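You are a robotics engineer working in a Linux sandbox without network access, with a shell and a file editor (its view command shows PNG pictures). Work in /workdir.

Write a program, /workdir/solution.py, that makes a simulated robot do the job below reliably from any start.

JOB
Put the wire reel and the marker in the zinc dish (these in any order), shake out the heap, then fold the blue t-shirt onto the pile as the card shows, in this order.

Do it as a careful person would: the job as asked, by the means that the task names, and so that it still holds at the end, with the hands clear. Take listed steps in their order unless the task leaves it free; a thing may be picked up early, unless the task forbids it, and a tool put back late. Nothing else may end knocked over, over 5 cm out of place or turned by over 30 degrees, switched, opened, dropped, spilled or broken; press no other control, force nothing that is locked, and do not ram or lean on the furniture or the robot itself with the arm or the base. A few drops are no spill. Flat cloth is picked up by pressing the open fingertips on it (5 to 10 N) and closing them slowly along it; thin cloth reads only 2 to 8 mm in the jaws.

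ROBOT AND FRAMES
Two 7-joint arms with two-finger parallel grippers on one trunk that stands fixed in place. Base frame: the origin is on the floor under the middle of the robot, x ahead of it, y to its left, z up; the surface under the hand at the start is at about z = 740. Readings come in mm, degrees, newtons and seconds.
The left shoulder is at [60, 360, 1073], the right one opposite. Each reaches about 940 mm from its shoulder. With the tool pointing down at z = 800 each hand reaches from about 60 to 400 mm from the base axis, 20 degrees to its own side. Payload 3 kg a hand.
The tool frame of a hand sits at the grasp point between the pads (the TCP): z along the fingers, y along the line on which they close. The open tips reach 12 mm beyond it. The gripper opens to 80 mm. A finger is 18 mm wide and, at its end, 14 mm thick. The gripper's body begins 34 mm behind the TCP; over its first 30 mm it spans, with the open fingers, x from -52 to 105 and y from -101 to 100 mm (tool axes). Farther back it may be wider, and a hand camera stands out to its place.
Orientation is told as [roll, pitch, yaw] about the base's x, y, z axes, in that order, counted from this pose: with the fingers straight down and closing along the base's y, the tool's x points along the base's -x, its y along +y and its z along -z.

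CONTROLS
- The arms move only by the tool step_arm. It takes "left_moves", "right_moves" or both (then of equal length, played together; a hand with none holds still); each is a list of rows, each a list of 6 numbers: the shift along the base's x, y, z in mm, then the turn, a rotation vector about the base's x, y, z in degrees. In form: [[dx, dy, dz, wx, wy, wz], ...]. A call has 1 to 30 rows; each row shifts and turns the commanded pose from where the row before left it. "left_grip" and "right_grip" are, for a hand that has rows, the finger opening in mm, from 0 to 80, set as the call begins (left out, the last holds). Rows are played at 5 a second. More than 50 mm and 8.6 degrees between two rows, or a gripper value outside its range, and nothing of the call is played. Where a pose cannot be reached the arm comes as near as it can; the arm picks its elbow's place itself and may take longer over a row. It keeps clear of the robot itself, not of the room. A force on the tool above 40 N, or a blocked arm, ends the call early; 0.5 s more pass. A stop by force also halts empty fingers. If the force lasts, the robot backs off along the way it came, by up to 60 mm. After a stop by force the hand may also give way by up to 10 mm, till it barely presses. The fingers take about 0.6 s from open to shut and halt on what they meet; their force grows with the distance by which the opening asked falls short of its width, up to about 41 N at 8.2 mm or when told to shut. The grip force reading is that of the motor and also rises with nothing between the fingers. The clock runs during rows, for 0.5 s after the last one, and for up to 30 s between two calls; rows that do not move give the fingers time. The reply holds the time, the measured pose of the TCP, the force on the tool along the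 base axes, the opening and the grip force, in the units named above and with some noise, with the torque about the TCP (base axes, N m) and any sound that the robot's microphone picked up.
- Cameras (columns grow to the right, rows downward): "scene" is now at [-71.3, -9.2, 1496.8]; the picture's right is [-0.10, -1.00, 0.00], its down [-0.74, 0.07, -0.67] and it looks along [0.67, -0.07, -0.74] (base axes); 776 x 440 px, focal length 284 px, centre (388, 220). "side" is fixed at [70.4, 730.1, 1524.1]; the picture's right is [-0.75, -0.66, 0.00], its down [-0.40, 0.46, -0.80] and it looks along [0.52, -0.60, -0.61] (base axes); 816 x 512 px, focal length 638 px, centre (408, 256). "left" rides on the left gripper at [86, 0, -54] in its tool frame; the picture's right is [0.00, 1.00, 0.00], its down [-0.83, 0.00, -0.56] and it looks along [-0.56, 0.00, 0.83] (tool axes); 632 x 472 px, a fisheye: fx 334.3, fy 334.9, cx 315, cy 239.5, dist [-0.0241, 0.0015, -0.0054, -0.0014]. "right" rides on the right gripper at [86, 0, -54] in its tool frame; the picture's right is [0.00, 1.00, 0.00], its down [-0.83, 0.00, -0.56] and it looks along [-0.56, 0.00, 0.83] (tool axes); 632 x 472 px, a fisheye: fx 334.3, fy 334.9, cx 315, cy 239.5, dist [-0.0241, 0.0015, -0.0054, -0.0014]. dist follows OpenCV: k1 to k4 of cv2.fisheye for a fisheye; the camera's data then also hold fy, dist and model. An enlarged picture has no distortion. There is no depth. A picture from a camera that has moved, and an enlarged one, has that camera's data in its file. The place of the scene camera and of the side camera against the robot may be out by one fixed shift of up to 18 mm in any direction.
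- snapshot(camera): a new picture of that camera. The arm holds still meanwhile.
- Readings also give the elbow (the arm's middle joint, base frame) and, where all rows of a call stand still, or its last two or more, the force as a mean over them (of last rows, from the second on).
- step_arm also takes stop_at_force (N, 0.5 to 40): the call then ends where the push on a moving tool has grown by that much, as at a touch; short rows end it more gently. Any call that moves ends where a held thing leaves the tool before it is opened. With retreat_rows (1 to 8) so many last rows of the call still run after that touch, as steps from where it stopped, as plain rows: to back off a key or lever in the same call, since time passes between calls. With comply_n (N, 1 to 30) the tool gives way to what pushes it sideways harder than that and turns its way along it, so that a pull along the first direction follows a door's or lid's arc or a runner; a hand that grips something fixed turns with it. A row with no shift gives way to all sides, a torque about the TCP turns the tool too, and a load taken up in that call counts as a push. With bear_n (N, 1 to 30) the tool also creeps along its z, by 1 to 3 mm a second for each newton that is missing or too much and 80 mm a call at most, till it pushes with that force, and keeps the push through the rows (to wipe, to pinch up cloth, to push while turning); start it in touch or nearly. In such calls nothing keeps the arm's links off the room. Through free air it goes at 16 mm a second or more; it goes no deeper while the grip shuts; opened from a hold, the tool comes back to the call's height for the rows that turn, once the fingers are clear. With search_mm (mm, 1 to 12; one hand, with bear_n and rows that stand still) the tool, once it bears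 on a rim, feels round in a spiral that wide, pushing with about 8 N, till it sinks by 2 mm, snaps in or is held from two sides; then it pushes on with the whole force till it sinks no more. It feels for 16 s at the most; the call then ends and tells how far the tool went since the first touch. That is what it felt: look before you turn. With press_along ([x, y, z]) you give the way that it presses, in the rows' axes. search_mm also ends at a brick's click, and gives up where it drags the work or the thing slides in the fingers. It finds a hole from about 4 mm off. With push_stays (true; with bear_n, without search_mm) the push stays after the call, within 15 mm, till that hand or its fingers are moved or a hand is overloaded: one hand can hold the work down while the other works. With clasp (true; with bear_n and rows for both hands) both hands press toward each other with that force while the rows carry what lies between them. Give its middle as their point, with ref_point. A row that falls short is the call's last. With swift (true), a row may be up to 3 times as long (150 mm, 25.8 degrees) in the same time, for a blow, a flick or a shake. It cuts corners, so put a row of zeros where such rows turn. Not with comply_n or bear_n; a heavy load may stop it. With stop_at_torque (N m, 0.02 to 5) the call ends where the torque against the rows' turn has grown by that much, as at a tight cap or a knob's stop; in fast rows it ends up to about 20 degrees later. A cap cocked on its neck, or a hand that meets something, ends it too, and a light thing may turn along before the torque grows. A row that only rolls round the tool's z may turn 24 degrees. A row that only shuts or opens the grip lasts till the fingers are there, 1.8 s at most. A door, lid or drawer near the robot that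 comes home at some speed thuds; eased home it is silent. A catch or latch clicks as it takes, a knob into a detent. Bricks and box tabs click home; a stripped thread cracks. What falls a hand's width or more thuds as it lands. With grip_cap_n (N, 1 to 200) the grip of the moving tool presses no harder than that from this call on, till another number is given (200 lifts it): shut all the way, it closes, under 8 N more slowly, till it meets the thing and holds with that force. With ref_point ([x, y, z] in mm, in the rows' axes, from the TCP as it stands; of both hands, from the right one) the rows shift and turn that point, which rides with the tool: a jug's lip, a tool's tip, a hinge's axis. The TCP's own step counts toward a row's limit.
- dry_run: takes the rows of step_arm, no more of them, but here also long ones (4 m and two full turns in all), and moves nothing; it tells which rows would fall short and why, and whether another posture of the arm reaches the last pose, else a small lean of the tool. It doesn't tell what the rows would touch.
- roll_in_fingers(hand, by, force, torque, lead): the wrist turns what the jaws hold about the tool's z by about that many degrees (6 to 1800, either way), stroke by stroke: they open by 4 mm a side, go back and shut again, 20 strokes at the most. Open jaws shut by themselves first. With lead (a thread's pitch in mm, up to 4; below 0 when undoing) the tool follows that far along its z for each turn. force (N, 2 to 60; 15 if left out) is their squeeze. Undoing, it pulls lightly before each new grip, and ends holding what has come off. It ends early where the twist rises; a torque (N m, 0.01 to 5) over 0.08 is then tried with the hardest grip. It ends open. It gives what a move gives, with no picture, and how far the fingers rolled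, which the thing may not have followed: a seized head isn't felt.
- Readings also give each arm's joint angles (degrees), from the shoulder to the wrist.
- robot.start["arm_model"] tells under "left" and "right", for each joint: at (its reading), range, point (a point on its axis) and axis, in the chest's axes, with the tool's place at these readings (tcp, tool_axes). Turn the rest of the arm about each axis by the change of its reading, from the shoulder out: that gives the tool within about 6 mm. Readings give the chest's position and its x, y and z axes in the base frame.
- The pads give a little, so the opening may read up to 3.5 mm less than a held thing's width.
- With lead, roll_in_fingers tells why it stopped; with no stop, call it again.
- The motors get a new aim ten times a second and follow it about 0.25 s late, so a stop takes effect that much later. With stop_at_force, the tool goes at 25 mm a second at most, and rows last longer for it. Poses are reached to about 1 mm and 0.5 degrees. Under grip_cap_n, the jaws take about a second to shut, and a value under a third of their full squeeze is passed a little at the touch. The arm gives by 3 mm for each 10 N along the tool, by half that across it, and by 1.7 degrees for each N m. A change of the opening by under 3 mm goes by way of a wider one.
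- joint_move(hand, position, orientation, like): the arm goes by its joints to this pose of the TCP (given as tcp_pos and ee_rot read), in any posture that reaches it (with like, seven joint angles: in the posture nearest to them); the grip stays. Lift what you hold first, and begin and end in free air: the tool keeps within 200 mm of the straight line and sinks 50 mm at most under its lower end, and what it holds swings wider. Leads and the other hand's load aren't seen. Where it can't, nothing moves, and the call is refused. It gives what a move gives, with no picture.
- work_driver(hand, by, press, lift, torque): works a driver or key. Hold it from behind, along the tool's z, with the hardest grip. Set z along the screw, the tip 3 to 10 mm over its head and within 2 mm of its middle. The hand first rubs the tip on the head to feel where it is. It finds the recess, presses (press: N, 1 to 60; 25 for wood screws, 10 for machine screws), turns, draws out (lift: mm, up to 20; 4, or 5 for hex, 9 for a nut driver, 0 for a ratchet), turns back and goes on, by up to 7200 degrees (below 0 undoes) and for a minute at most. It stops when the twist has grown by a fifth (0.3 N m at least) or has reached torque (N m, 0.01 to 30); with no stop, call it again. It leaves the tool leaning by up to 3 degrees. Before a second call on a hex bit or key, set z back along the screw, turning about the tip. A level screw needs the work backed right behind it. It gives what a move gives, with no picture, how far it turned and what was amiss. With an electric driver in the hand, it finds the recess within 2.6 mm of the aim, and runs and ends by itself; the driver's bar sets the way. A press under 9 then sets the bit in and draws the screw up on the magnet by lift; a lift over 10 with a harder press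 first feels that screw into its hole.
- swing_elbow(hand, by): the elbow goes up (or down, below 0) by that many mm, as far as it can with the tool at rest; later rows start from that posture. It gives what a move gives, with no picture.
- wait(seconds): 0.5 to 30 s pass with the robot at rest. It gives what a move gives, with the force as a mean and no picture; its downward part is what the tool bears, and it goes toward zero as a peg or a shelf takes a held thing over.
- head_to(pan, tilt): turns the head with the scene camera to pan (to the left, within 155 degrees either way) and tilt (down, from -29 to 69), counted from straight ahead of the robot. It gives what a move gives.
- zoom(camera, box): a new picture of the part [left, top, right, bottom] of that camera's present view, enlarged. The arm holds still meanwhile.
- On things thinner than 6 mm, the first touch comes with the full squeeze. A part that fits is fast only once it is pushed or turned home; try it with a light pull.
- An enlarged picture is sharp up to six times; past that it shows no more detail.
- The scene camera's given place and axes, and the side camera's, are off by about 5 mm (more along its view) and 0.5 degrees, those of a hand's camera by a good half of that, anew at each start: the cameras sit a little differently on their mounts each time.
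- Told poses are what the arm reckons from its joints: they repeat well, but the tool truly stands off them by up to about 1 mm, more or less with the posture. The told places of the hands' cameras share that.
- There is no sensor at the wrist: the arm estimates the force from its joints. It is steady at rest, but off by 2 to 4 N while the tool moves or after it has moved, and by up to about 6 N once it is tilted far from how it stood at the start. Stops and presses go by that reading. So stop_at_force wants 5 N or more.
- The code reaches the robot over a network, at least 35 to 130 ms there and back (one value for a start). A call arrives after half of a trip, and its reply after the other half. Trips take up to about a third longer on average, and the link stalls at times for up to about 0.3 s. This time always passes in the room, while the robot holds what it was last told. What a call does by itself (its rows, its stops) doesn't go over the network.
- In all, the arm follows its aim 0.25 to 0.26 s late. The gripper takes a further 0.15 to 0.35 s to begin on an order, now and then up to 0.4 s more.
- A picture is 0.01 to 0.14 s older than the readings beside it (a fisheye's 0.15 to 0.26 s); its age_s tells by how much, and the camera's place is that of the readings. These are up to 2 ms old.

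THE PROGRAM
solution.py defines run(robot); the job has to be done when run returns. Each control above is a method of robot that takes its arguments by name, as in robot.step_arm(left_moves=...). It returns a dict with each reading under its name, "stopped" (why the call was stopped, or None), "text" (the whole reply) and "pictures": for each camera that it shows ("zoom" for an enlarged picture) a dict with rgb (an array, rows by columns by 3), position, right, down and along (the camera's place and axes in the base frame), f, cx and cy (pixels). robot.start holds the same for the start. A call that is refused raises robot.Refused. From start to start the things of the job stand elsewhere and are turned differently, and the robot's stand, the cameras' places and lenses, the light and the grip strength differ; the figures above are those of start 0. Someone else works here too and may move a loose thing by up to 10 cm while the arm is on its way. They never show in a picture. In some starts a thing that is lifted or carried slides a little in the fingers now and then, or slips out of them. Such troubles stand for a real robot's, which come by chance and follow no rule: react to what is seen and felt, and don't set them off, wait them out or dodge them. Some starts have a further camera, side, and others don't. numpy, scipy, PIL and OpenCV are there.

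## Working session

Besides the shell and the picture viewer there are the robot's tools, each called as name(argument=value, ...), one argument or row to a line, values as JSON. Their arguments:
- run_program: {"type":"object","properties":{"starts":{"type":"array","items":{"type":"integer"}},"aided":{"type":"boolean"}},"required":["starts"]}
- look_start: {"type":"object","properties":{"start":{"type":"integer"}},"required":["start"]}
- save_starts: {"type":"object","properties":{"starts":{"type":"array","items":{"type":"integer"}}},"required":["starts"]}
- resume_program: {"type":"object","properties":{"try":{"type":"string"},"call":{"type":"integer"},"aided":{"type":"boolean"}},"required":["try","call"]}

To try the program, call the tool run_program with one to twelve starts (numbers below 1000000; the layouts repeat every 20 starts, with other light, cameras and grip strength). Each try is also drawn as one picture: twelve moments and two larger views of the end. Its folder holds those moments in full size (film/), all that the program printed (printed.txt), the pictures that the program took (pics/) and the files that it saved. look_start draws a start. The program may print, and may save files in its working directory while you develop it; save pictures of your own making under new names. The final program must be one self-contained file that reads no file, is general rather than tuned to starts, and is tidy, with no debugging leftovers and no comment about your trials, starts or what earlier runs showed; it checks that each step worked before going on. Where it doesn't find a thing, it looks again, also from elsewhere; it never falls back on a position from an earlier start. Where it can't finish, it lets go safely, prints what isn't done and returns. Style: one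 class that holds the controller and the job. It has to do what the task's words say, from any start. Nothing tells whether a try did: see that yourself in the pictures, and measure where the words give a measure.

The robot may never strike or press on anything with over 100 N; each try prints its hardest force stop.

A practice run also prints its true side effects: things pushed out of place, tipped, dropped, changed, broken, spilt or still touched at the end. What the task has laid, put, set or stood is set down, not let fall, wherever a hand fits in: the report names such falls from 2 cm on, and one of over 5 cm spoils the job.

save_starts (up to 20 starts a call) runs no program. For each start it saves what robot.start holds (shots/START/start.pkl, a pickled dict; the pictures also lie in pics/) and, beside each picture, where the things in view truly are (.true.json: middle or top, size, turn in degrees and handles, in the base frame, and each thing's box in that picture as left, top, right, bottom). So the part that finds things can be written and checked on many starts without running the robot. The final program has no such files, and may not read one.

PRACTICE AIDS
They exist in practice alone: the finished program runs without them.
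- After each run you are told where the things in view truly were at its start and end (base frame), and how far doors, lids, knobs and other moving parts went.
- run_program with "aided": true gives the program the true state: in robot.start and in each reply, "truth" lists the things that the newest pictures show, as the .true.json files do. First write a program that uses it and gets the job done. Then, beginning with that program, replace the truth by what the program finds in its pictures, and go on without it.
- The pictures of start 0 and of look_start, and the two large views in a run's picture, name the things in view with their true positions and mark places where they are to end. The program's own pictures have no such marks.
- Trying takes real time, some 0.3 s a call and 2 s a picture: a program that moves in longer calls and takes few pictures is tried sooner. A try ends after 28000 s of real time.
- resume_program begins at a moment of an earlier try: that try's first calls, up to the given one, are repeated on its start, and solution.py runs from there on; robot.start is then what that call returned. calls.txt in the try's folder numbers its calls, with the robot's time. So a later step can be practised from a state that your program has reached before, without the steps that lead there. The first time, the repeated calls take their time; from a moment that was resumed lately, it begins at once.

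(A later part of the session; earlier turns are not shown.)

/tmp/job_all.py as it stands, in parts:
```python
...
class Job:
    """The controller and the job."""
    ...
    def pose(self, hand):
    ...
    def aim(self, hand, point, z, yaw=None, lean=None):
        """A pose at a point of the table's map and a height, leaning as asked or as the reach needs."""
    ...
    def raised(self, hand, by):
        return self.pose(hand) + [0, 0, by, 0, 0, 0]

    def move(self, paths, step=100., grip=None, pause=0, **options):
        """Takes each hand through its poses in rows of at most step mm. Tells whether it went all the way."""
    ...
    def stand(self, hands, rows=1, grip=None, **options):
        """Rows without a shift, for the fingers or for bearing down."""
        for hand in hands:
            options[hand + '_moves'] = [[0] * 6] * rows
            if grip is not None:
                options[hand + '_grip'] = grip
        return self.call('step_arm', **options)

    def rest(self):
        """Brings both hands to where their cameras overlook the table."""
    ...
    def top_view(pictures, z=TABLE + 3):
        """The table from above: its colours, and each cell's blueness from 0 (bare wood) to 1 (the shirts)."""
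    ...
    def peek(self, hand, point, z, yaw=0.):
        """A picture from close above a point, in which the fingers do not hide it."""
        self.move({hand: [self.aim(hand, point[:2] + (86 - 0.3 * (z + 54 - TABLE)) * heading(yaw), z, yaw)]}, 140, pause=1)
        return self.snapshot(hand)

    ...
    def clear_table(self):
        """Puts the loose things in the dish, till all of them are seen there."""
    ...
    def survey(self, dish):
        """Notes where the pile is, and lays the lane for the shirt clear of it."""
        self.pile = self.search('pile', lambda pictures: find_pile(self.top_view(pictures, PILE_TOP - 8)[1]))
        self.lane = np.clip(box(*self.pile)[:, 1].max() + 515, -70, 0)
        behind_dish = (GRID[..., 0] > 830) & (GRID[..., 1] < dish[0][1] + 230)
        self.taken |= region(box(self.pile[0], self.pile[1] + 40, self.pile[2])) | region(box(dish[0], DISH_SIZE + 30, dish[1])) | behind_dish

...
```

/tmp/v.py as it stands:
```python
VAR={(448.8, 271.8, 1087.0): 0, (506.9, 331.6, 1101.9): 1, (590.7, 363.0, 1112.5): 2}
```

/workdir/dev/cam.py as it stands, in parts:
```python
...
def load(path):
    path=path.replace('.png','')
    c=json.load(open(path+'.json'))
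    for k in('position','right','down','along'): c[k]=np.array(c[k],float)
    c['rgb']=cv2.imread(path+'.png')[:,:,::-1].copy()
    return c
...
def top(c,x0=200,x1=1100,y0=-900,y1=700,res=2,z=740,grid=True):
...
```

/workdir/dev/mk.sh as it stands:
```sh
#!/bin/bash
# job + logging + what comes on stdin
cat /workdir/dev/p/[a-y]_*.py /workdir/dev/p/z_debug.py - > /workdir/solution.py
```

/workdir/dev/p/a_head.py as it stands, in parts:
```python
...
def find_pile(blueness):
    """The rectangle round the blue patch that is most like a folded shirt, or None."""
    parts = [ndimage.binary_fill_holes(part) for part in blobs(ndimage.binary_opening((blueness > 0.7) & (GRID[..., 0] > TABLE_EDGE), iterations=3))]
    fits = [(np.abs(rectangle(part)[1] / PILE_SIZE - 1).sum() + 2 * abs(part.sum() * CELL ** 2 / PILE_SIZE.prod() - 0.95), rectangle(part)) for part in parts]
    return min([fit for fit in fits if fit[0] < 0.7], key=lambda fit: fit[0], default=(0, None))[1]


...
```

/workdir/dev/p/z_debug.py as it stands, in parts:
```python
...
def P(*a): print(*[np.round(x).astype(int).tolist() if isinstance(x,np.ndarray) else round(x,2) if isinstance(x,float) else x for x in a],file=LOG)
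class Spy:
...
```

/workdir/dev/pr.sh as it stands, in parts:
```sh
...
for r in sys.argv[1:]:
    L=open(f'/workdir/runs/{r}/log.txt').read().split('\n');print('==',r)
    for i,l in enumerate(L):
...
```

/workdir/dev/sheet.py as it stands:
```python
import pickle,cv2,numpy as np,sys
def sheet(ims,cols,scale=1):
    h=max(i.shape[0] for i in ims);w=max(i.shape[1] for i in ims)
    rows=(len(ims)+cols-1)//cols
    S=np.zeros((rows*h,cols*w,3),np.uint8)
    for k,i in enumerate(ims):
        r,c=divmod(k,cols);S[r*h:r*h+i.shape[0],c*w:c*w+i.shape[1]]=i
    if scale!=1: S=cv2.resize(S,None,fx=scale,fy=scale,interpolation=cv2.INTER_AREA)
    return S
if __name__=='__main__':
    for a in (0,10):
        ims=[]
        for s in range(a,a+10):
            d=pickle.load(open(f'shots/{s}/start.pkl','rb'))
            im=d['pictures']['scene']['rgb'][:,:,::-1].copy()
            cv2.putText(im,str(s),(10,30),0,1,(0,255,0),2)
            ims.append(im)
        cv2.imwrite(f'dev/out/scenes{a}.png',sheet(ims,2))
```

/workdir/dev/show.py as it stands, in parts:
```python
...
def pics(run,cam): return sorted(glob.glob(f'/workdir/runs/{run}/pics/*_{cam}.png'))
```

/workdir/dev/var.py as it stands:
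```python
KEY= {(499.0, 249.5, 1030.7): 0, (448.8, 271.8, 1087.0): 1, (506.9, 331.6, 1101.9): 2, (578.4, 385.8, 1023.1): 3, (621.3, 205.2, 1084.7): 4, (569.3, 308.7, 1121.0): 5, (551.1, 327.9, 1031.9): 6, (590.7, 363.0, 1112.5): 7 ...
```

View /workdir/dev/out/a.png

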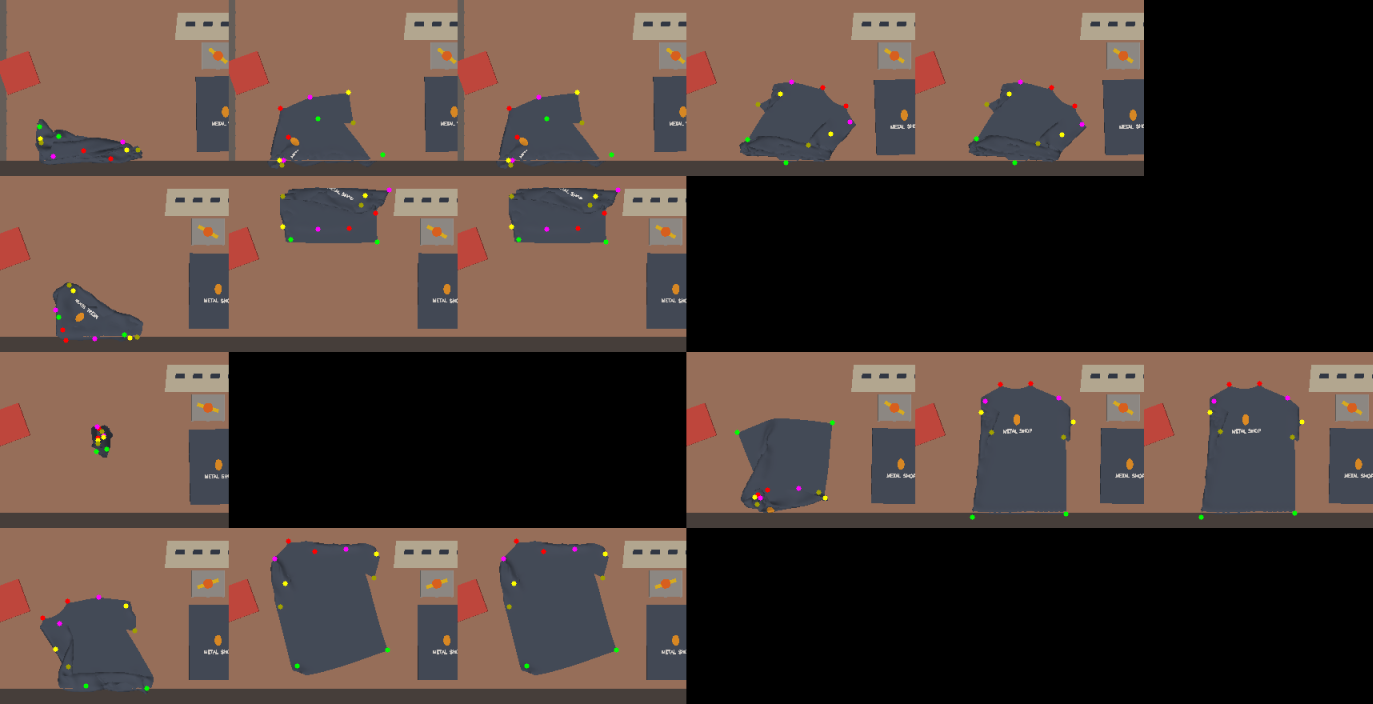

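```bash
cd /workdir/dev; cat expA.py | cut -c1-260; cat show.py; cat sim/e1.py sim/e2.py | cut -c1-240; ls ../runs/010_start1 ../runs/010_start1/film
```

```text
import glob
S={'left':1,'right':-1};OT={'left':'right','right':'left'}
def inward(h,phi=0,back=0):
    s=S[h];c,n=np.cos(np.radians(phi)),np.sin(np.radians(phi))
    return ori(0,back)@frame([0,-s*c,-n],[0,s*n,-c])
def tidy(x):
    m=x.truth('marker');r=x.truth('wire reel');d=A(*x.truth('odds dish')['top'])
    p=A(*r['centre'])
    x.fast('over reel',left=([420,450,1150],inward('left',30)),right=(p+[0,0,260],ori()))
    x.go('down',right=(p+[0,0,4],None))
    x.grip('right',0)
    x.go('carry',right=[(p+[0,0,260],None),(d+[25,0,260],ori(0,-10)),(d+[25,0,21],None)])
    x.grip('right',62)
    p=A(*m['centre'])
    x.go('over marker',right=[(d+[25,0,150],None),(p+[0,0,150],ori(m['yaw'])),(p+[0,0,6],None)])
    x.grip('right',0)
    x.go('carry',right=[(p+[0,0,150],None),(d+[-32,0,150],ori(90)),(d+[-32,0,17],None)])
    x.grip('right',30)
    x.go('up',right=[(d+[-32,0,200],None)])
def corners(x,fake):
    x.snap('scene')
    if DRY: return np.array(fake,float)
    return np.array(x.shirt()['own_corners'],float)
def airgrab(x,G,c):
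    s=S[G]
    x.snap(G)
    g=c+[0,0,25]
    g[2]=max(g[2],865)
    x.fast('approach',**{G:[(g+[0,s*150,0],inward(G)),(g+[0,-s*5,0],None)]},grip=80,step=100)
    x.snap(G)
    x.grip(G,0)
    x.snap(G)
def swap(x,G,top):
    H=OT[G];s=S[G];L=np.linalg.norm(x.pos(G)-x.pos(H))
    x.fast('level',**{G:([480,s*.35*L,1400],inward(G)),H:([480,-s*.35*L,1300],inward(H))},step=110)
    x.fast('let go',**{H:[(None,None),(None,None),([480,-s*400,1300],None),([480,-s*330,1000],None)],G:[(None,None),(None,None),([480,s*.3*L,1500],None),([480,0,top],None)]},grip={H:80},step=110,hold=3)
def stretch(x,L,z):
    x.fast('spread',left=([480,L/2-30,z],inward('left',20)),right=([480,-L/2+30,z],inward('right',20)),step=110)
    x.go('taut',left=([480,L/2+10,z],None),right=([480,-L/2-10,z],None),step=10,stop_at_force=6)
    x.snap('scene');x.snap('side');x.shirt()
    return (x.pos('left')[1]-x.pos('right')[1])/2-5
def lay(x,w,hang,away):
    def at(px,z,phi,back): return {h:([px,S[h]*w,z],inward(h,phi,back)) for h in S}
    if away: pts=[at(280,760+hang,30,0),at(290,700+hang,40,0),at(560,740+hang*.45,70,-10),at(760,810,90,-20),at(830,775,90,-25)]
    else: pts=[at(760,770+hang,20,-30),at(780,700+hang,30,-30),at(560,740+hang*.5,70,0),at(380,820,90,15),at(290,785,90,25)]
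    x.fast('to start',**{h:pts[0][h] for h in S},step=110)
    x.go('lay',**{h:[p[h] for p in pts[1:]] for h in S},step=60,turn=20,swift=True)
    x.fast('let go',**{h:[(None,None),(None,None),(x.pos(h)+[0,0,90],None),([420,S[h]*400,1150],ori())] for h in S},grip=50,step=110)
    x.head(0,50);x.snap('scene');x.snap('left');x.snap('right');x.snap('side');x.shirt()
def pinch(x,pts,yaws,w=50):
    R={h:ori(yaws[h],np.interp(pts[h][0],[280,400,720,850],[25,0,0,-25])) for h in pts}
    x.fast('over',**{h:[([*pts[h][:2],860],R[h]),([*pts[h][:2],768],None)] for h in pts},grip=w,step=110)
    x.call('bear',**{h+'_moves':[[0]*6]*5 for h in pts},bear_n=7)
    x.call('shut',**{h+'_moves':[[0]*6] for h in pts},**{h+'_grip':0 for h in pts},bear_n=7)
    for h in pts: x.snap(h)
def run(robot):
    x=X(robot);v=VAR[tuple(robot.start['left_tcp_pos'])];P('variant',v)
    if v=='pile':
        def pl():
            x.snap('scene');x.snap('right');T=[t for t in x.o['truth'] if 'folded' in t['name']];P(T);return T
        x.fast('a',right=([420,-400,1150],ori()),left=([420,400,1150],ori()));x.head(0,50)
        c=A(*max(pl(),key=lambda t:t['centre'][2])['centre'])
        x.go('over',right=[([c[0],c[1],900],ori()),([c[0],c[1],810],None)],grip=60)
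        x.go('touch',right=([c[0],c[1],770],None),step=5,stop_at_force=6)
        x.call('drag',right_moves=[[0,10,0,0,0,0]]*8,bear_n=10)
        x.go('up',right=([c[0],c[1],1050],None),grip=0)
        c=A(*max(pl(),key=lambda t:t['centre'][2])['centre'])
        x.go('side',right=[([c[0],c[1]+190,900],ori()),([c[0],c[1]+190,760],None)])
        x.go('push',right=([c[0],c[1]+120,760],None),step=5,stop_at_force=15)
        x.go('up',right=[([c[0],c[1]+200,760],None),([c[0],c[1]+100,1050],None)]);pl()
        return
    p=A(*x.shirt()['centre'])
    if not DRY: tidy(x)
    x.fast('over heap',left=([480,330,1000],inward('left')),right=[(p+[0,0,260],inward('right',90)),(p+[0,0,260 if DRY else 70],None)],grip=80)
    x.grip('right',0)
    x.fast('lift',right=[(p+[0,0,400],None),([480,0,1450],inward('right'))],hold=3)
    x.head(0,25)
    c=corners(x,[[480,0,1050]]*4);b=2+int(np.argmin(c[2:,2]))
    airgrab(x,'left',c[b]);swap(x,'left',1660)
    c=corners(x,[[480,0,860]]*4)
    a=int(np.argmin(c[:2,2]))
    P('b',b,'a',a)
    kind,away=v
    if kind=='AC':
        airgrab(x,'right',c[a]);swap(x,'right',1660)
        c=corners(x,[[480,0,1170]]*4)
        airgrab(x,'left',c[1-a]);L,hang=450,720
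    else:
        k,L,hang={'BA':(a,790,470),'BD':(5-b,740,520),'BC':(1-a,580,620)}[kind]
        airgrab(x,'right',c[k])
    if not DRY: L=np.linalg.norm(x.pos('left')-x.pos('right'))
    w=stretch(x,L,1500 if hang>600 else 1350)
    lay(x,w,hang,away)
    if kind!='AC':
        c=corners(x,[[500,200,740],[500,-200,740]])[:2]
        c=c[np.argsort(-c[:,1])]
        m=A(500,0,740) if DRY else A(*x.shirt()['centre'])
        pts={h:q+(m-q)/np.linalg.norm(m-q)*22 for h,q in zip(S,c)}
        if all(250<q[0]<860 and S[h]*q[1]>-200 for h,q in pts.items()) and np.linalg.norm(c[0]-c[1])>240:
            pinch(x,pts,{'left':-45,'right':45})
            x.fast('lift',**{h:[(x.pos(h)+[0,0,150],None),([480,S[h]*200,1500],inward(h,20))] for h in S},step=110)
            x.head(0,25)
            w=stretch(x,450,1500)
            lay(x,w,720,away)
import sys,glob
from cam import *
from sheet import sheet
def pics(run,cam): return sorted(glob.glob(f'/workdir/runs/{run}/pics/*_{cam}.png'))
from ex import *
rows=[]
for st in map(int,sys.argv[2:]):
    t0=time.time();r=Robot(st);j=clear(r);yc=r.off*.5;h='right'
    m=j.look(yc);c=GRID[m].mean(0);ims=[]
    j.move({h:[j.aim(h,c,1000,0),j.aim(h,c,840,0)]},grip=80);j.stand([h],1,0)
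    for k in range(3):
        top=1300 if k==0 else 1560
        j.move({'left':[j.aim('left',(350,500),1200,0)],h:[j.aim(h,j.pose(h),1000),j.aim(h,(520,yc+250),top,90)]},pause=3)
        j.move({h:[j.aim(h,(520,yc+200),top-300),j.aim(h,(520,yc-100),930),j.aim(h,(520,yc-330),790)]},70);j.stand([h],1,60)
        m=j.look(yc);ims.append(edges(r,220));O=outline(m);tip=O[np.argmax(np.linalg.norm(O-[520,yc-330],axis=1))];p=tip+unit(GRID[m].mean(0)-tip)*20
        print(st,k,'tip',tip.round(),r.c.UV[np.linalg.norm(r.c.P[:,:2]-p,axis=1).argmin(),:2].round(),end=' ')
        if k<2:
            ok=j.pinch({h:j.aim(h,p,TABLE,j.yaw_for(h,p,0))});print(ok,r.pin[h] is not None and np.ptp(r.c.UV[r.pin[h][0],:2],axis=0).round())
    print(time.time()-t0,r.t,r.notes[:3]);rows+=ims
cv2.imwrite(f'/workdir/dev/out/a{sys.argv[1]}.png',sheet(rows,6))
from ex import *
ims=[]
for c,comp in eval(sys.argv[2]):
    r=Robot(3,flat=(585,-10,40,-1),c=c);r.c.comp=comp;j=clear(r);h='right';p=r.at(335,215)
    j.pinch({h:j.aim(h,p,TABLE,0)});j.move({'left':[j.aim('left',(350,500),1200,0)],h:[j.aim(h,p,900),j.aim(h,(480,0),1600)]},pause=12)
    print(c,comp,[(r.p[h]-r.at(*q)).round().tolist() for q in((76,0),(-76,0),(-345,215),(245,680),(-245,680))])
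    for a in(0,60,120):
        d=np.r_[heading(a),0];cam=dict(position=np.array([480,0,1220])-d*3000,right=np.r_[heading(a-90),0],down=np.array([0,0,-1.]),along=d,f=1000,cx=65,cy=140)
        M=r.room;r.room=quad([0,0,0],[1,0,0],[0,1,0],(0,0,0));ims.append((r.render(cam,(280,130),False)*1.6).clip(0,255).astype(np.uint8)[:,:,::-1]);r.room=M
cv2.imwrite(f'/workdir/dev/out/a{sys.argv[1]}.png',sheet(ims,12))
../runs/010_start1:
calls.txt
film
film.png
log.txt
pics
printed.txt
solution.py

../runs/010_start1/film:
00_0s.png
01_0s.png
02_0s.png
03_0s.png
04_0s.png
05_0s.png
06_3s.png
07_3s.png
08_3s.png
09_3s.png
10_3s.png
11_3s.png
```

```bash
cd /workdir; for r in runs/00[4-9]_* runs/010_* runs/011_*; do echo $r $(grep -h -m1 variant $r/log.txt $r/printed.txt 2>/dev/null | head -1) $(ls $r/pics/*.png | wc -l) $(tail -1 $r/calls.txt | cut -c1-60); done; grep -h shirt runs/007_start1/log.txt | head -20 | cut -c1-200
```

```text
runs/004_start0 7 8 16.9 s snapshot
runs/004_start1 7 8 19.3 s snapshot
runs/004_start2 7 8 20.5 s snapshot
runs/004_start4 7 8 20.9 s snapshot
runs/005_start1 15 48 66.2 s step_arm
runs/006_start1 variant ('AC', True) 22 38 46.0 s snapshot
runs/006_start2 variant ('BD', False) 27 50 64.0 s snapshot
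runs/007_start1 variant ('AC', True) 22 48 77.2 s snapshot
runs/007_start10 variant ('BA', False) 27 60 92.9 s snapshot
runs/007_start11 variant ('BC', True) 19 41 70.9 s snapshot
runs/007_start12 variant ('BC', False) 19 41 65.7 s snapshot
runs/007_start13 variant ('AC', False) 22 48 75.7 s snapshot
runs/007_start14 variant ('BA', True) 27 61 91.2 s snapshot
runs/007_start15 variant pile 10 15 19.4 s snapshot
runs/007_start2 variant ('AC', False) 22 48 73.7 s snapshot
runs/007_start3 variant ('AC', True) 22 48 74.7 s snapshot
runs/007_start5 variant ('BD', True) 27 60 102.3 s snapshot
runs/007_start6 variant ('BD', False) 19 42 73.9 s snapshot
runs/007_start7 variant ('BA', True) 19 41 67.4 s snapshot
runs/008_start1 variant ('bear', 5, 4, 60) 8 11 14.8 s snapshot
runs/008_start10 variant ('pos', 3, 20, 0) 8 11 15.2 s snapshot
runs/008_start11 variant ('pos', 6, 5, 60) 8 11 17.1 s snapshot
runs/008_start12 variant ('gap', 0, 0, 0) 10 11 11.8 s snapshot
runs/008_start13 variant ('gap', 12, 0, 0) 10 11 10.6 s snapshot
runs/008_start14 variant ('bear', 20, 4, 60) 8 11 13.2 s snapshot
runs/008_start2 variant ('bear', 8, 4, 60) 8 11 15.8 s snapshot
runs/008_start3 variant ('bear', 12, 4, 60) 8 11 14.2 s snapshot
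runs/008_start4 variant ('pos', 3, 10, 60) 6 4 3.5 s snapshot
runs/008_start5 variant ('bear', 8, 10, 0) 8 11 13.5 s snapshot
runs/008_start6 variant ('pos', 2, 10, 60) 8 11 15.4 s snapshot
runs/008_start7 variant ('pos', 4, 10, 60) 8 11 15.4 s snapshot
runs/009_start1 10 28 73.8 s snapshot
runs/009_start2 10 28 74.0 s snapshot
runs/009_start7 10 28 73.8 s snapshot
runs/010_start0 5 2 2.1 s snapshot
runs/010_start1 5 2 2.5 s snapshot
runs/010_start10 5 2 2.7 s snapshot
runs/010_start11 5 2 1.9 s snapshot
runs/010_start2 5 2 1.9 s snapshot
runs/010_start3 5 2 1.8 s snapshot
runs/010_start4 5 2 2.0 s snapshot
runs/010_start5 5 2 2.5 s snapshot
runs/010_start6 5 2 2.1 s snapshot
runs/010_start7 5 2 1.6 s snapshot
runs/010_start8 5 2 1.6 s snapshot
runs/010_start9 5 2 2.1 s snapshot
runs/011_start1 8 6 3.9 s snapshot
    shirt [[503, -147, 743], [477, -43, 742], [621, -134, 752], [436, -122, 741], [527, 56, 744]] top 884.0 open 0.12
    shirt [[505, -4, 1150], [537, -14, 1180], [436, 130, 1103], [403, -12, 1055], [436, 75, 1124]] top 1484.0 open 0.09
    shirt [[530, -63, 1132], [404, 69, 920], [511, -72, 1039], [486, -9, 1634], [545, 21, 1391]] top 1679.0 open 0.09
    shirt [[429, -60, 1241], [486, 4, 1635], [545, -68, 1172], [453, 137, 928], [554, -64, 1021]] top 1678.0 open 0.12
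    shirt [[483, 150, 1283], [486, -216, 1475], [498, -39, 1056], [526, 262, 1183], [464, 185, 1133]] top 1528.0 open 0.11
    shirt [[622, 156, 770], [817, -240, 742], [455, -42, 741], [585, 299, 754], [543, 235, 751]] top 790.0 open 0.48
```

```bash
cd /workdir/dev; cat > v8.py <<'E'
from show import *
import re
ims=[]
for r in ['007_start10','007_start14','007_start7','007_start5','007_start6','007_start11','007_start12','007_start1','007_start2']:
    L=pics(r,'scene');D=pics(r,'side')
    row=[]
    for f in L[1:]:
        c=load(f)
        if c['along'][2]<-.7: row.append(top(c,200,1060,-480,560,4,745,False))
        elif len(row)>=0:
            row.append(cv2.resize(c['rgb'][:,:,::-1][:,150:626],(233,215)))
    row=[(255*(x/255.)**.7).astype(np.uint8) for x in row][2:7]
    cv2.putText(row[0],r[9:]+open(f'/workdir/runs/{r}/log.txt').readline()[8:],(3,14),0,.45,(0,255,0),1)
    ims+=(row+[row[0]*0]*5)[:5]
cv2.imwrite('out/a.png',sheet(ims,5,.95))
E
python3 v8.py
```

```text
(no output)
```

View /workdir/dev/out/a.png

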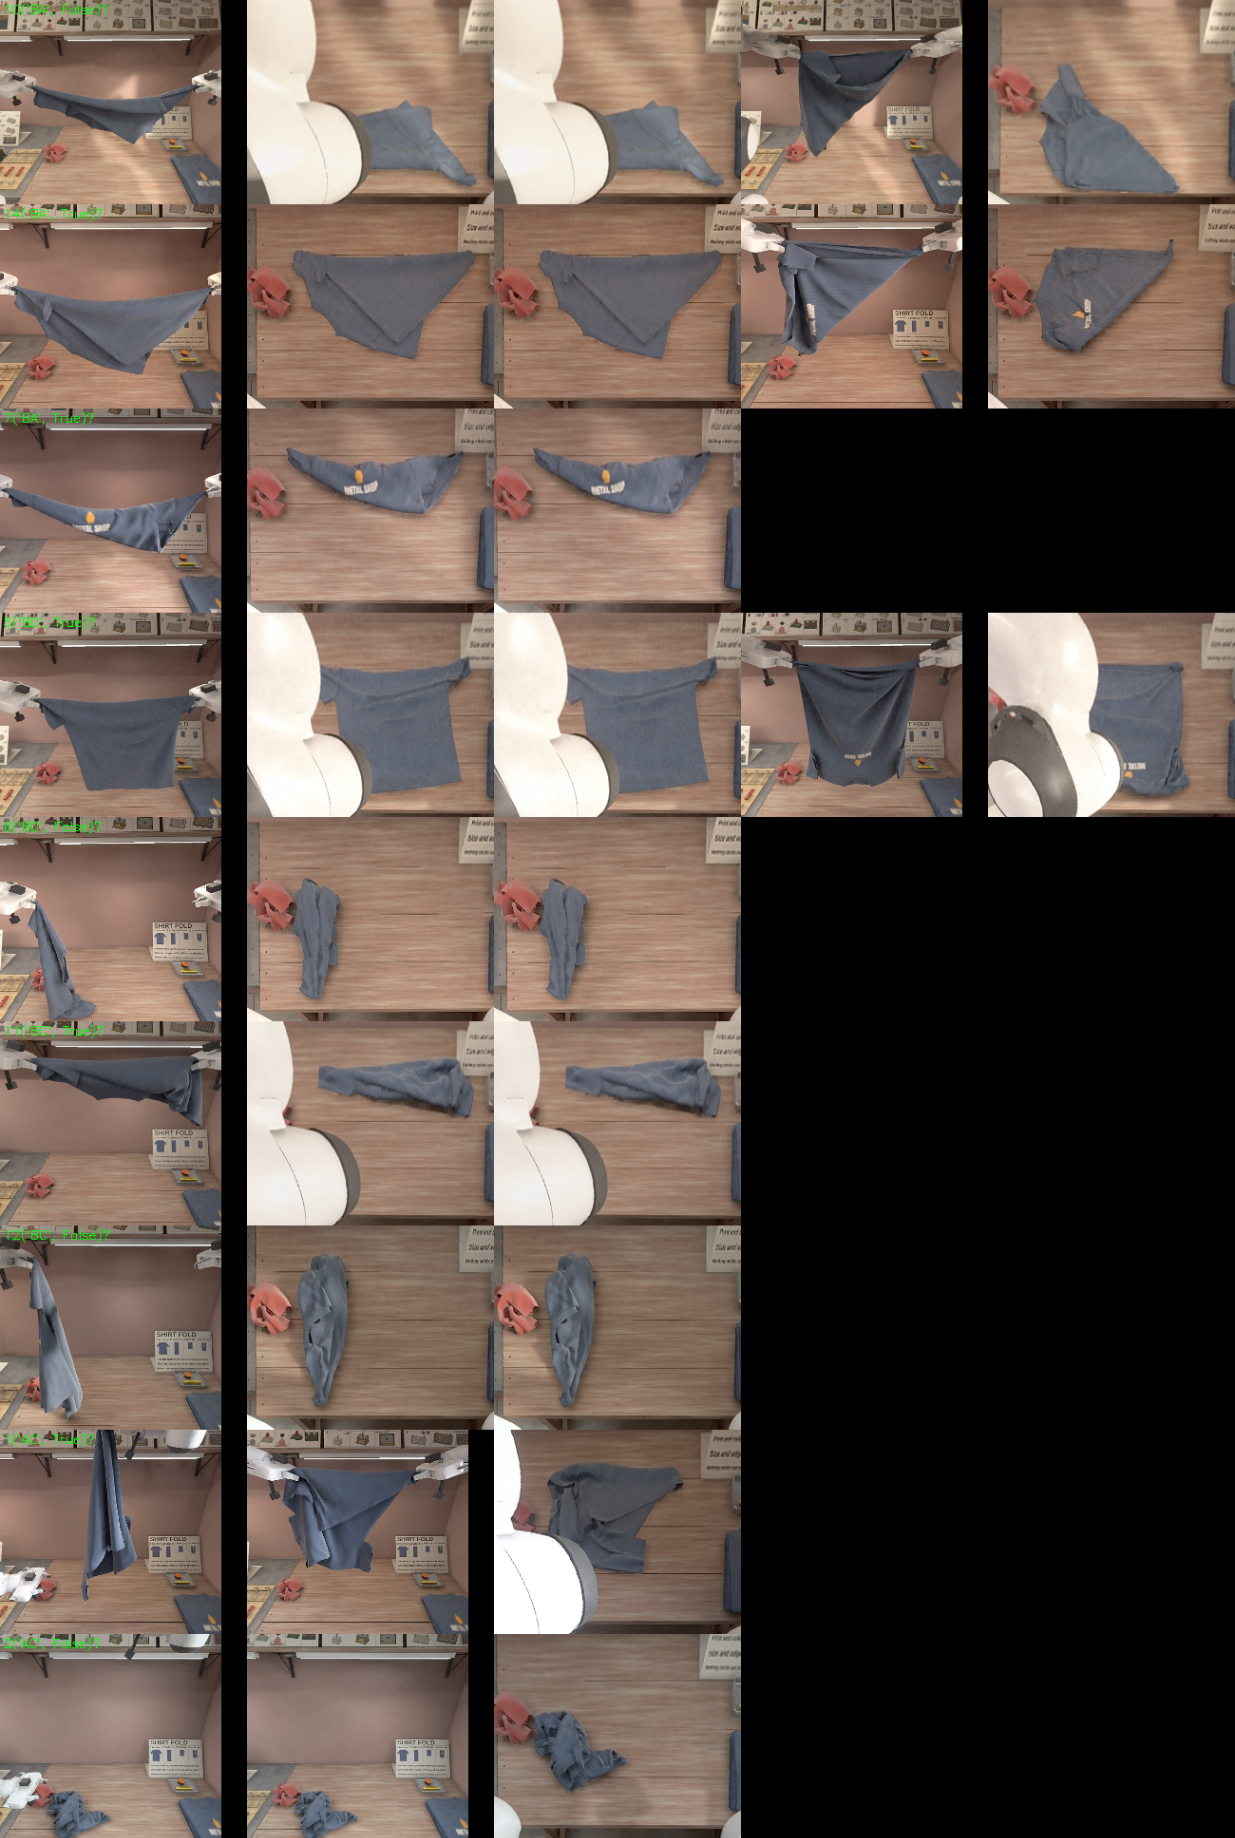

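```bash
cd /workdir/dev; tail -14 ../runs/012_start1/log.txt | cut -c1-220; tail -12 ../runs/012_start3/log.txt | cut -c1-220; cat ../runs/007_start15/log.txt | cut -c1-200 | tail -12
```

```text
10 25 10 -40
#21 t27.3|63  7  r:443,-598,802 F0,0,0 w78.1 r[0,-25,-90] q[11,22,-42,146,-58,9,120]
#22 t28.9|67  5  r:443,-603,792 F-2,1,6 w77.8 r[0,-25,-90] q[11,26,-43,146,-58,6,120]
#23 t30.0|71  16  r:442,-594,792 F-1,0,3 w78.1 r[0,-25,-90] q[15,26,-45,146,-56,6,120]
     ! stopped in row 3 (right hand): the force on the tool passed its limit at 40 N (the readings are from after the stop); the commanded pose is now the measured one
#24 t32.0|75  7  r:461,-460,1248 F0,-2,-1 w78.1 r[0,20,0] q[46,-20,-47,103,-14,110,1]
#25 t0.0|78 pile snapshot right
   pile [434, -549] [271, 341] 89.68 []
#26 t34.4|81  7  r:434,-368,769 F-1,-1,0 w78.1 r[0,40,90] q[49,26,-36,149,-51,32,-26]
#27 t36.2|85  7  r:436,-430,771 F-1,0,1 w78.1 r[0,40,90] q[44,27,-42,150,-60,26,-27]
     ! stopped in row 7 (right hand): the force on the tool passed its limit at 40 N (the readings are from after the stop); the commanded pose is now the measured one
#28 t38.5|88  8  r:453,-547,1250 F-1,0,1 w78.1 r[0,20,0] q[34,-14,-48,100,-15,109,-14]
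#29 t0.0|91 pile snapshot right
   pile [439, -590] [342, 280] 0.0 []
#12 t13.5|35  7  r:461,-615,802 F2,3,2 w78.0 r[0,-15,-90] q[-10,20,-22,144,-29,11,88]
#13 t15.1|40  5  r:460,-618,790 F-2,6,15 w77.9 r[0,-15,-90] q[-10,23,-22,143,-29,9,88]
#14 t18.8|52  16  r:462,-466,789 F0,-12,31 w78.0 r[0,-15,-90] q[17,19,-30,152,-31,11,109]
#15 t21.6|58  7  r:475,-472,1240 F2,1,0 w78.0 r[0,20,0] q[40,-15,-45,102,-12,108,-5]
#16 t0.0|61 pile snapshot right
   pile [468, -421] [349, 275] 0.74 []
#17 t23.7|87  7  r:468,-242,768 F0,4,1 w78.0 r[0,40,90] q[56,31,-28,136,-31,43,-33]
#18 t25.5|100  6  r:470,-309,772 F-1,2,2 w78.0 r[0,40,90] q[53,29,-33,141,-37,37,-34]
     ! stopped in row 6 (right hand): the force on the tool passed its limit at 40 N (the readings are from after the stop); the commanded pose is now the measured one
#19 t27.8|104  8  r:488,-420,1249 F0,1,-3 w78.0 r[0,20,0] q[43,-13,-43,100,-9,110,0]
#20 t0.0|105 pile snapshot right
   pile [465, -459] [287, 350] 89.73 []
[9.0 +1.0|15] drag(8) r:[472,-572,790] r[0,0,0] F[2,-1,3] w60.0 g0 q[-6,22,-18,142,21,18,-42]
      ['stops so far: 2, the hardest at 40 N', 'stopped in row 3 (right hand): the force on the tool passed its limit at 40 N (the readings are from after the stop); the commanded pose is now the meas
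[10.7 +1.7|18] up(6) r:[472,-576,1048] r[0,0,0] F[2,-1,0] w0.0 g28 q[-1,-14,-26,136,-7,57,-22]
      ['stops so far: 2, the hardest at 40 N']
[{'name': 'folded blue t-shirt', 'centre': [473.0, -576.0, 769.0], 'size': [286.0, 372.0, 20.0], 'yaw': -89.0, 'tilt': 0, 'foot_top_z': [760.0, 779.0]}, {'name': 'folded blue t-shirt', 'centre': [490.
[13.4 +2.7|24] side(10) r:[473,-386,760] r[0,0,0] F[2,0,0] w0.0 g29 q[4,22,-5,150,13,8,-13]
      ['stops so far: 2, the hardest at 40 N']
[17.0 +3.6|29] push(15) r:[472,-452,761] r[0,0,0] F[0,12,2] w0.0 g29 q[-5,22,-5,149,12,10,-22]
      ['stops so far: 2, the hardest at 40 N']
[19.3 +2.3|32] up(9) r:[474,-480,1049] r[0,0,0] F[1,-1,1] w0.0 g29 q[4,-20,-19,142,-8,57,-10]
      ['stops so far: 2, the hardest at 40 N']
[{'name': 'folded blue t-shirt', 'centre': [473.0, -608.0, 769.0], 'size': [286.0, 372.0, 20.0], 'yaw': -90.0, 'tilt': 0, 'foot_top_z': [760.0, 779.0]}, {'name': 'folded blue t-shirt', 'centre': [490.
```

```bash
cd /workdir/dev; cat > expC.py <<'E'
def run(robot):
    r=Spy(robot);j=Job(r);st=KEY[tuple(robot.start['left_tcp_pos'])];h='right'
    try:
        j.survey(j.clear_table())
    except Failed as e: P('FAILED',e);return
    def pile(tag):
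        p=find_pile(j.top_view([j.peek(h,j.pile[0],1200)],776)[1]);j.pile=p
        P('   pile',tag,*p,[(t['centre'],t['yaw']) for t in r.truth if 'folded' in t['name']]);return p[0]
    c=pile('start')
    p=j.aim(h,c[:2]+[0,-40],802,-90,(0,-15));j.move({h:[j.aim(h,p+[0,40,0,0,0,0],950,-90,(0,-15)),p]},grip=78);j.stand([h],5,bear_n=16)
    j.move({h:[j.pose(h)+[0,100,0,0,0,0]]},10,bear_n=16)
    j.move({h:[j.raised(h,120)]});c=pile('pulled')
    lean,z,step=[(35,757,8),(35,757,15),(30,756,10),(40,762,8)][st%4];P(lean,z,step)
    y=c[1]+140+35;p=j.aim(h,(c[0],y),z,90,(0,-lean));j.move({h:[j.aim(h,p,950,90,(0,-lean)),p+[0,0,30,0,0,0]]});j.move({h:[p]},15)
    j.move({h:[p-[0,110,0,0,0,0]]},step);j.move({h:[j.pose(h)+[0,30,0,0,0,0],j.raised(h,150)+[0,30,0,0,0,0]]});pile('pushed');j.rest()
E
cat var.py > /tmp/v.py; echo >> /tmp/v.py; cat /tmp/v.py expC.py | ./mk.sh
```

```text
(no output)
```

run_program(
  starts=[0,1,2,3,4,6,13,19],
  aided=true,
)

```text
start 0: the program ran to its end; ended at 74 s after 58 calls; force stops 1, the hardest at 40 N; side effects: none; picture: runs/015_start0/film.png
truly, at the start (base frame, mm): wire reel middle [384.0, 66.0, 754.0], turned 73.0 degrees; odds dish top [763.0, -625.0, 744.0], turned -90.0 degrees; marker middle [492.0, -398.0, 749.0], turned 52.0 degrees; blue t-shirt middle [496.0, -153.0, 784.0], its own corners (two of the hem, then the upper outer ends) [[503.0, -247.0, 743.0], [477.0, -143.0, 742.0], [621.0, -234.0, 752.0], [436.0, -222.0, 741.0]], the middle of its top edge [527.0, -44.0, 744.0], 12% lying open; red towel middle [677.0, 370.0, 760.0], its own corners [[639.0, 365.0, 741.0], [599.0, 300.0, 762.0], [626.0, 326.0, 772.0], [707.0, 492.0, 741.0]], 25% lying open; clamp strap middle [503.0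, 539.0, 756.0], turned 2.0 degrees; wing nut middle [426.0, 539.0, 759.0], turned -50.0 degrees; bent rod middle [625.0, 532.0, 762.0], turned -88.0 degrees
truly, at the end (base frame, mm): wire reel middle [787.0, -619.0, 758.0], turned 74.0 degrees; odds dish top [763.0, -625.0, 744.0], turned -90.0 degrees; marker middle [732.0, -621.0, 753.0], turned -91.0 degrees; blue t-shirt middle [496.0, -153.0, 784.0], its own corners (two of the hem, then the upper outer ends) [[503.0, -247.0, 743.0], [477.0, -143.0, 742.0], [621.0, -234.0, 752.0], [436.0, -222.0, 741.0]], the middle of its top edge [527.0, -44.0, 744.0], 12% lying open

start 1: the program ran to its end; ended at 66 s after 57 calls; force stops 2, the hardest at 40 N; side effects: wire reel was dropped, not set down; wire reel was let fall 14 cm into its place; picture: runs/015_start1/film.png
truly, at the start (base frame, mm): wire reel middle [412.0, 139.0, 754.0], turned 101.0 degrees; odds dish top [763.0, -525.0, 744.0], turned -90.0 degrees; marker middle [460.0, -288.0, 749.0], turned 57.0 degrees; blue t-shirt middle [496.0, -53.0, 784.0], its own corners (two of the hem, then the upper outer ends) [[503.0, -147.0, 743.0], [477.0, -43.0, 742.0], [621.0, -134.0, 752.0], [436.0, -122.0, 741.0]], the middle of its top edge [527.0, 56.0, 744.0], 12% lying open; red towel middle [677.0, 470.0, 760.0], its own corners [[639.0, 465.0, 741.0], [599.0, 400.0, 762.0], [626.0, 426.0, 772.0], [707.0, 592.0, 741.0]], 25% lying open
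truly, at the end (base frame, mm): wire reel middle [750.0, -545.0, 758.0], turned -159.0 degrees; odds dish top [763.0, -525.0, 744.0], turned -90.0 degrees; marker middle [711.0, -528.0, 753.0], turned -94.0 degrees; blue t-shirt middle [496.0, -53.0, 784.0], its own corners (two of the hem, then the upper outer ends) [[503.0, -147.0, 743.0], [477.0, -43.0, 742.0], [621.0, -134.0, 752.0], [436.0, -122.0, 741.0]], the middle of its top edge [527.0, 56.0, 744.0], 12% lying open

start 2: the program ran to its end; ended at 73 s after 58 calls; force stops 3, the hardest at 40 N; side effects: none; picture: runs/015_start2/film.png
truly, at the start (base frame, mm): wire reel middle [415.0, 139.0, 754.0], turned 75.0 degrees; odds dish top [763.0, -525.0, 744.0], turned -90.0 degrees; marker middle [479.0, -296.0, 749.0], turned 60.0 degrees; blue t-shirt middle [541.0, -36.0, 784.0], its own corners (two of the hem, then the upper outer ends) [[533.0, 57.0, 743.0], [559.0, -47.0, 742.0], [415.0, 44.0, 752.0], [600.0, 32.0, 741.0]], the middle of its top edge [509.0, -146.0, 744.0], 12% lying open; red towel middle [677.0, 470.0, 760.0], its own corners [[638.0, 465.0, 741.0], [599.0, 400.0, 762.0], [626.0, 427.0, 772.0], [707.0, 593.0, 741.0]], 25% lying open
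truly, at the end (base frame, mm): wire reel middle [780.0, -525.0, 758.0], turned 80.0 degrees; odds dish top [759.0, -524.0, 744.0], turned -90.0 degrees; marker middle [724.0, -523.0, 753.0], turned -90.0 degrees; blue t-shirt middle [541.0, -36.0, 784.0], its own corners (two of the hem, then the upper outer ends) [[533.0, 57.0, 743.0], [559.0, -47.0, 742.0], [415.0, 44.0, 752.0], [600.0, 32.0, 741.0]], the middle of its top edge [509.0, -146.0, 744.0], 12% lying open

start 3: the program ran to its end; ended at 83 s after 71 calls; force stops 3, the hardest at 40 N; side effects: none; picture: runs/015_start3/film.png
truly, at the start (base frame, mm): wire reel middle [459.0, 185.0, 754.0], turned 94.0 degrees; odds dish top [763.0, -525.0, 744.0], turned -90.0 degrees; marker middle [465.0, -300.0, 749.0], turned 72.0 degrees; blue t-shirt middle [541.0, -36.0, 784.0], its own corners (two of the hem, then the upper outer ends) [[533.0, 57.0, 743.0], [559.0, -47.0, 742.0], [415.0, 44.0, 752.0], [600.0, 32.0, 741.0]], the middle of its top edge [509.0, -146.0, 744.0], 12% lying open; red towel middle [677.0, 470.0, 760.0], its own corners [[638.0, 465.0, 741.0], [599.0, 400.0, 762.0], [626.0, 427.0, 772.0], [707.0, 593.0, 741.0]], 25% lying open; bent rod middle [624.0, 632.0, 762.0], turned -88.0 degrees; clamp strap middle [503.0, 639.0, 756.0], turned 2.0 degrees; wing nut middle [426.0, 639.0, 759.0], turned -50.0 degrees; bent rod middle [624.0, 714.0, 762.0], turned -92.0 degrees; clamp strap middle [503.0, 714.0, 756.0], turned -3.0 degrees; rod board middle [551.0, 714.0, 749.0], turned -90.0 degrees; wing nut middle [426.0, 714.0, 759.0], turned -70.0 degrees
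truly, at the end (base frame, mm): wire reel middle [789.0, -517.0, 758.0], turned 92.0 degrees; odds dish top [761.0, -525.0, 744.0], turned -90.0 degrees; marker middle [728.0, -534.0, 753.0], turned -90.0 degrees; blue t-shirt middle [541.0, -36.0, 784.0], its own corners (two of the hem, then the upper outer ends) [[533.0, 57.0, 743.0], [559.0, -47.0, 742.0], [415.0, 44.0, 752.0], [600.0, 32.0, 741.0]], the middle of its top edge [509.0, -146.0, 744.0], 12% lying open

start 4: the program ran to its end; ended at 93 s after 71 calls; force stops 2, the hardest at 40 N; side effects: none; picture: runs/015_start4/film.png
truly, at the start (base frame, mm): wire reel middle [457.0, -33.0, 754.0], turned 98.0 degrees; odds dish top [763.0, -725.0, 744.0], turned -90.0 degrees; marker middle [430.0, -502.0, 749.0], turned 76.0 degrees; blue t-shirt middle [496.0, -253.0, 784.0], its own corners (two of the hem, then the upper outer ends) [[503.0, -347.0, 743.0], [477.0, -243.0, 742.0], [621.0, -334.0, 752.0], [436.0, -322.0, 741.0]], the middle of its top edge [527.0, -144.0, 744.0], 12% lying open; red towel middle [677.0, 270.0, 760.0], its own corners [[639.0, 265.0, 741.0], [599.0, 200.0, 762.0], [626.0, 226.0, 772.0], [707.0, 392.0, 741.0]], 25% lying open; bent rod middle [625.0, 432.0, 762.0], turned -88.0 degrees; clamp strap middle [503.0, 439.0, 756.0], turned 2.0 degrees; bent rod middle [625.0, 514.0, 762.0], turned -92.0 degrees; wing nut middle [426.0, 439.0, 759.0], turned -50.0 degrees
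truly, at the end (base frame, mm): wire reel middle [789.0, -718.0, 758.0], turned 96.0 degrees; odds dish top [763.0, -718.0, 744.0], turned -90.0 degrees; marker middle [729.0, -718.0, 753.0], turned -92.0 degrees; blue t-shirt middle [496.0, -253.0, 784.0], its own corners (two of the hem, then the upper outer ends) [[503.0, -347.0, 743.0], [477.0, -243.0, 742.0], [621.0, -334.0, 752.0], [436.0, -322.0, 741.0]], the middle of its top edge [527.0, -144.0, 744.0], 12% lying open

start 6: the program ran to its end; ended at 91 s after 71 calls; force stops 1, the hardest at 40 N; side effects: none; picture: runs/015_start6/film.png
truly, at the start (base frame, mm): wire reel middle [363.0, 177.0, 754.0], turned 63.0 degrees; odds dish top [763.0, -525.0, 744.0], turned -90.0 degrees; marker middle [487.0, -293.0, 749.0], turned 109.0 degrees; blue t-shirt middle [541.0, -36.0, 784.0], its own corners (two of the hem, then the upper outer ends) [[533.0, 57.0, 743.0], [559.0, -47.0, 742.0], [415.0, 44.0, 752.0], [600.0, 32.0, 741.0]], the middle of its top edge [509.0, -146.0, 744.0], 12% lying open; red towel middle [677.0, 470.0, 760.0], its own corners [[638.0, 465.0, 741.0], [599.0, 400.0, 762.0], [626.0, 427.0, 772.0], [707.0, 593.0, 741.0]], 25% lying open; bent rod middle [624.0, 632.0, 762.0], turned -88.0 degrees; clamp strap middle [503.0, 639.0, 756.0], turned 2.0 degrees; wing nut middle [426.0, 639.0, 759.0], turned -50.0 degrees
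truly, at the end (base frame, mm): wire reel middle [790.0, -523.0, 758.0], turned 62.0 degrees; odds dish top [763.0, -525.0, 744.0], turned -90.0 degrees; marker middle [737.0, -523.0, 753.0], turned 89.0 degrees; blue t-shirt middle [541.0, -36.0, 784.0], its own corners (two of the hem, then the upper outer ends) [[533.0, 57.0, 743.0], [559.0, -47.0, 742.0], [415.0, 44.0, 752.0], [600.0, 32.0, 741.0]], the middle of its top edge [509.0, -146.0, 744.0], 12% lying open

start 13: the program ran to its end; ended at 69 s after 58 calls; force stops 3, the hardest at 40 N; side effects: none; picture: runs/015_start13/film.png
truly, at the start (base frame, mm): wire reel middle [390.0, 163.0, 754.0], turned 55.0 degrees; odds dish top [763.0, -525.0, 744.0], turned -90.0 degrees; marker middle [420.0, -293.0, 749.0], turned 107.0 degrees; blue t-shirt middle [496.0, -53.0, 784.0], its own corners (two of the hem, then the upper outer ends) [[503.0, -147.0, 743.0], [477.0, -43.0, 742.0], [621.0, -134.0, 752.0], [436.0, -122.0, 741.0]], the middle of its top edge [527.0, 56.0, 744.0], 12% lying open; red towel middle [677.0, 470.0, 760.0], its own corners [[639.0, 465.0, 741.0], [599.0, 400.0, 762.0], [626.0, 426.0, 772.0], [707.0, 592.0, 741.0]], 25% lying open
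truly, at the end (base frame, mm): wire reel middle [782.0, -531.0, 758.0], turned 55.0 degrees; odds dish top [761.0, -525.0, 744.0], turned -90.0 degrees; marker middle [728.0, -521.0, 753.0], turned 90.0 degrees; blue t-shirt middle [496.0, -53.0, 784.0], its own corners (two of the hem, then the upper outer ends) [[503.0, -147.0, 743.0], [477.0, -43.0, 742.0], [621.0, -134.0, 752.0], [436.0, -122.0, 741.0]], the middle of its top edge [527.0, 56.0, 744.0], 12% lying open

start 19: the program ran to its end; ended at 82 s after 72 calls; force stops 3, the hardest at 40 N; side effects: none; picture: runs/015_start19/film.png
truly, at the start (base frame, mm): wire reel middle [455.0, 153.0, 754.0], turned 82.0 degrees; odds dish top [765.0, -510.0, 744.0], turned -90.0 degrees; marker middle [390.0, -286.0, 749.0], turned 77.0 degrees; blue t-shirt middle [496.0, -53.0, 784.0], its own corners (two of the hem, then the upper outer ends) [[503.0, -147.0, 743.0], [477.0, -43.0, 742.0], [621.0, -133.0, 752.0], [436.0, -122.0, 741.0]], the middle of its top edge [527.0, 56.0, 744.0], 12% lying open; red towel middle [677.0, 470.0, 760.0], its own corners [[638.0, 465.0, 741.0], [599.0, 400.0, 762.0], [626.0, 427.0, 772.0], [707.0, 593.0, 741.0]], 25% lying open
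truly, at the end (base frame, mm): wire reel middle [793.0, -515.0, 758.0], turned 81.0 degrees; odds dish top [762.0, -509.0, 744.0], turned -90.0 degrees; marker middle [733.0, -517.0, 753.0], turned -90.0 degrees; blue t-shirt middle [495.0, -52.0, 782.0], its own corners (two of the hem, then the upper outer ends) [[503.0, -147.0, 743.0], [477.0, -43.0, 742.0], [622.0, -133.0, 752.0], [436.0, -122.0, 741.0]], the middle of its top edge [527.0, 57.0, 744.0], 12% lying open
```

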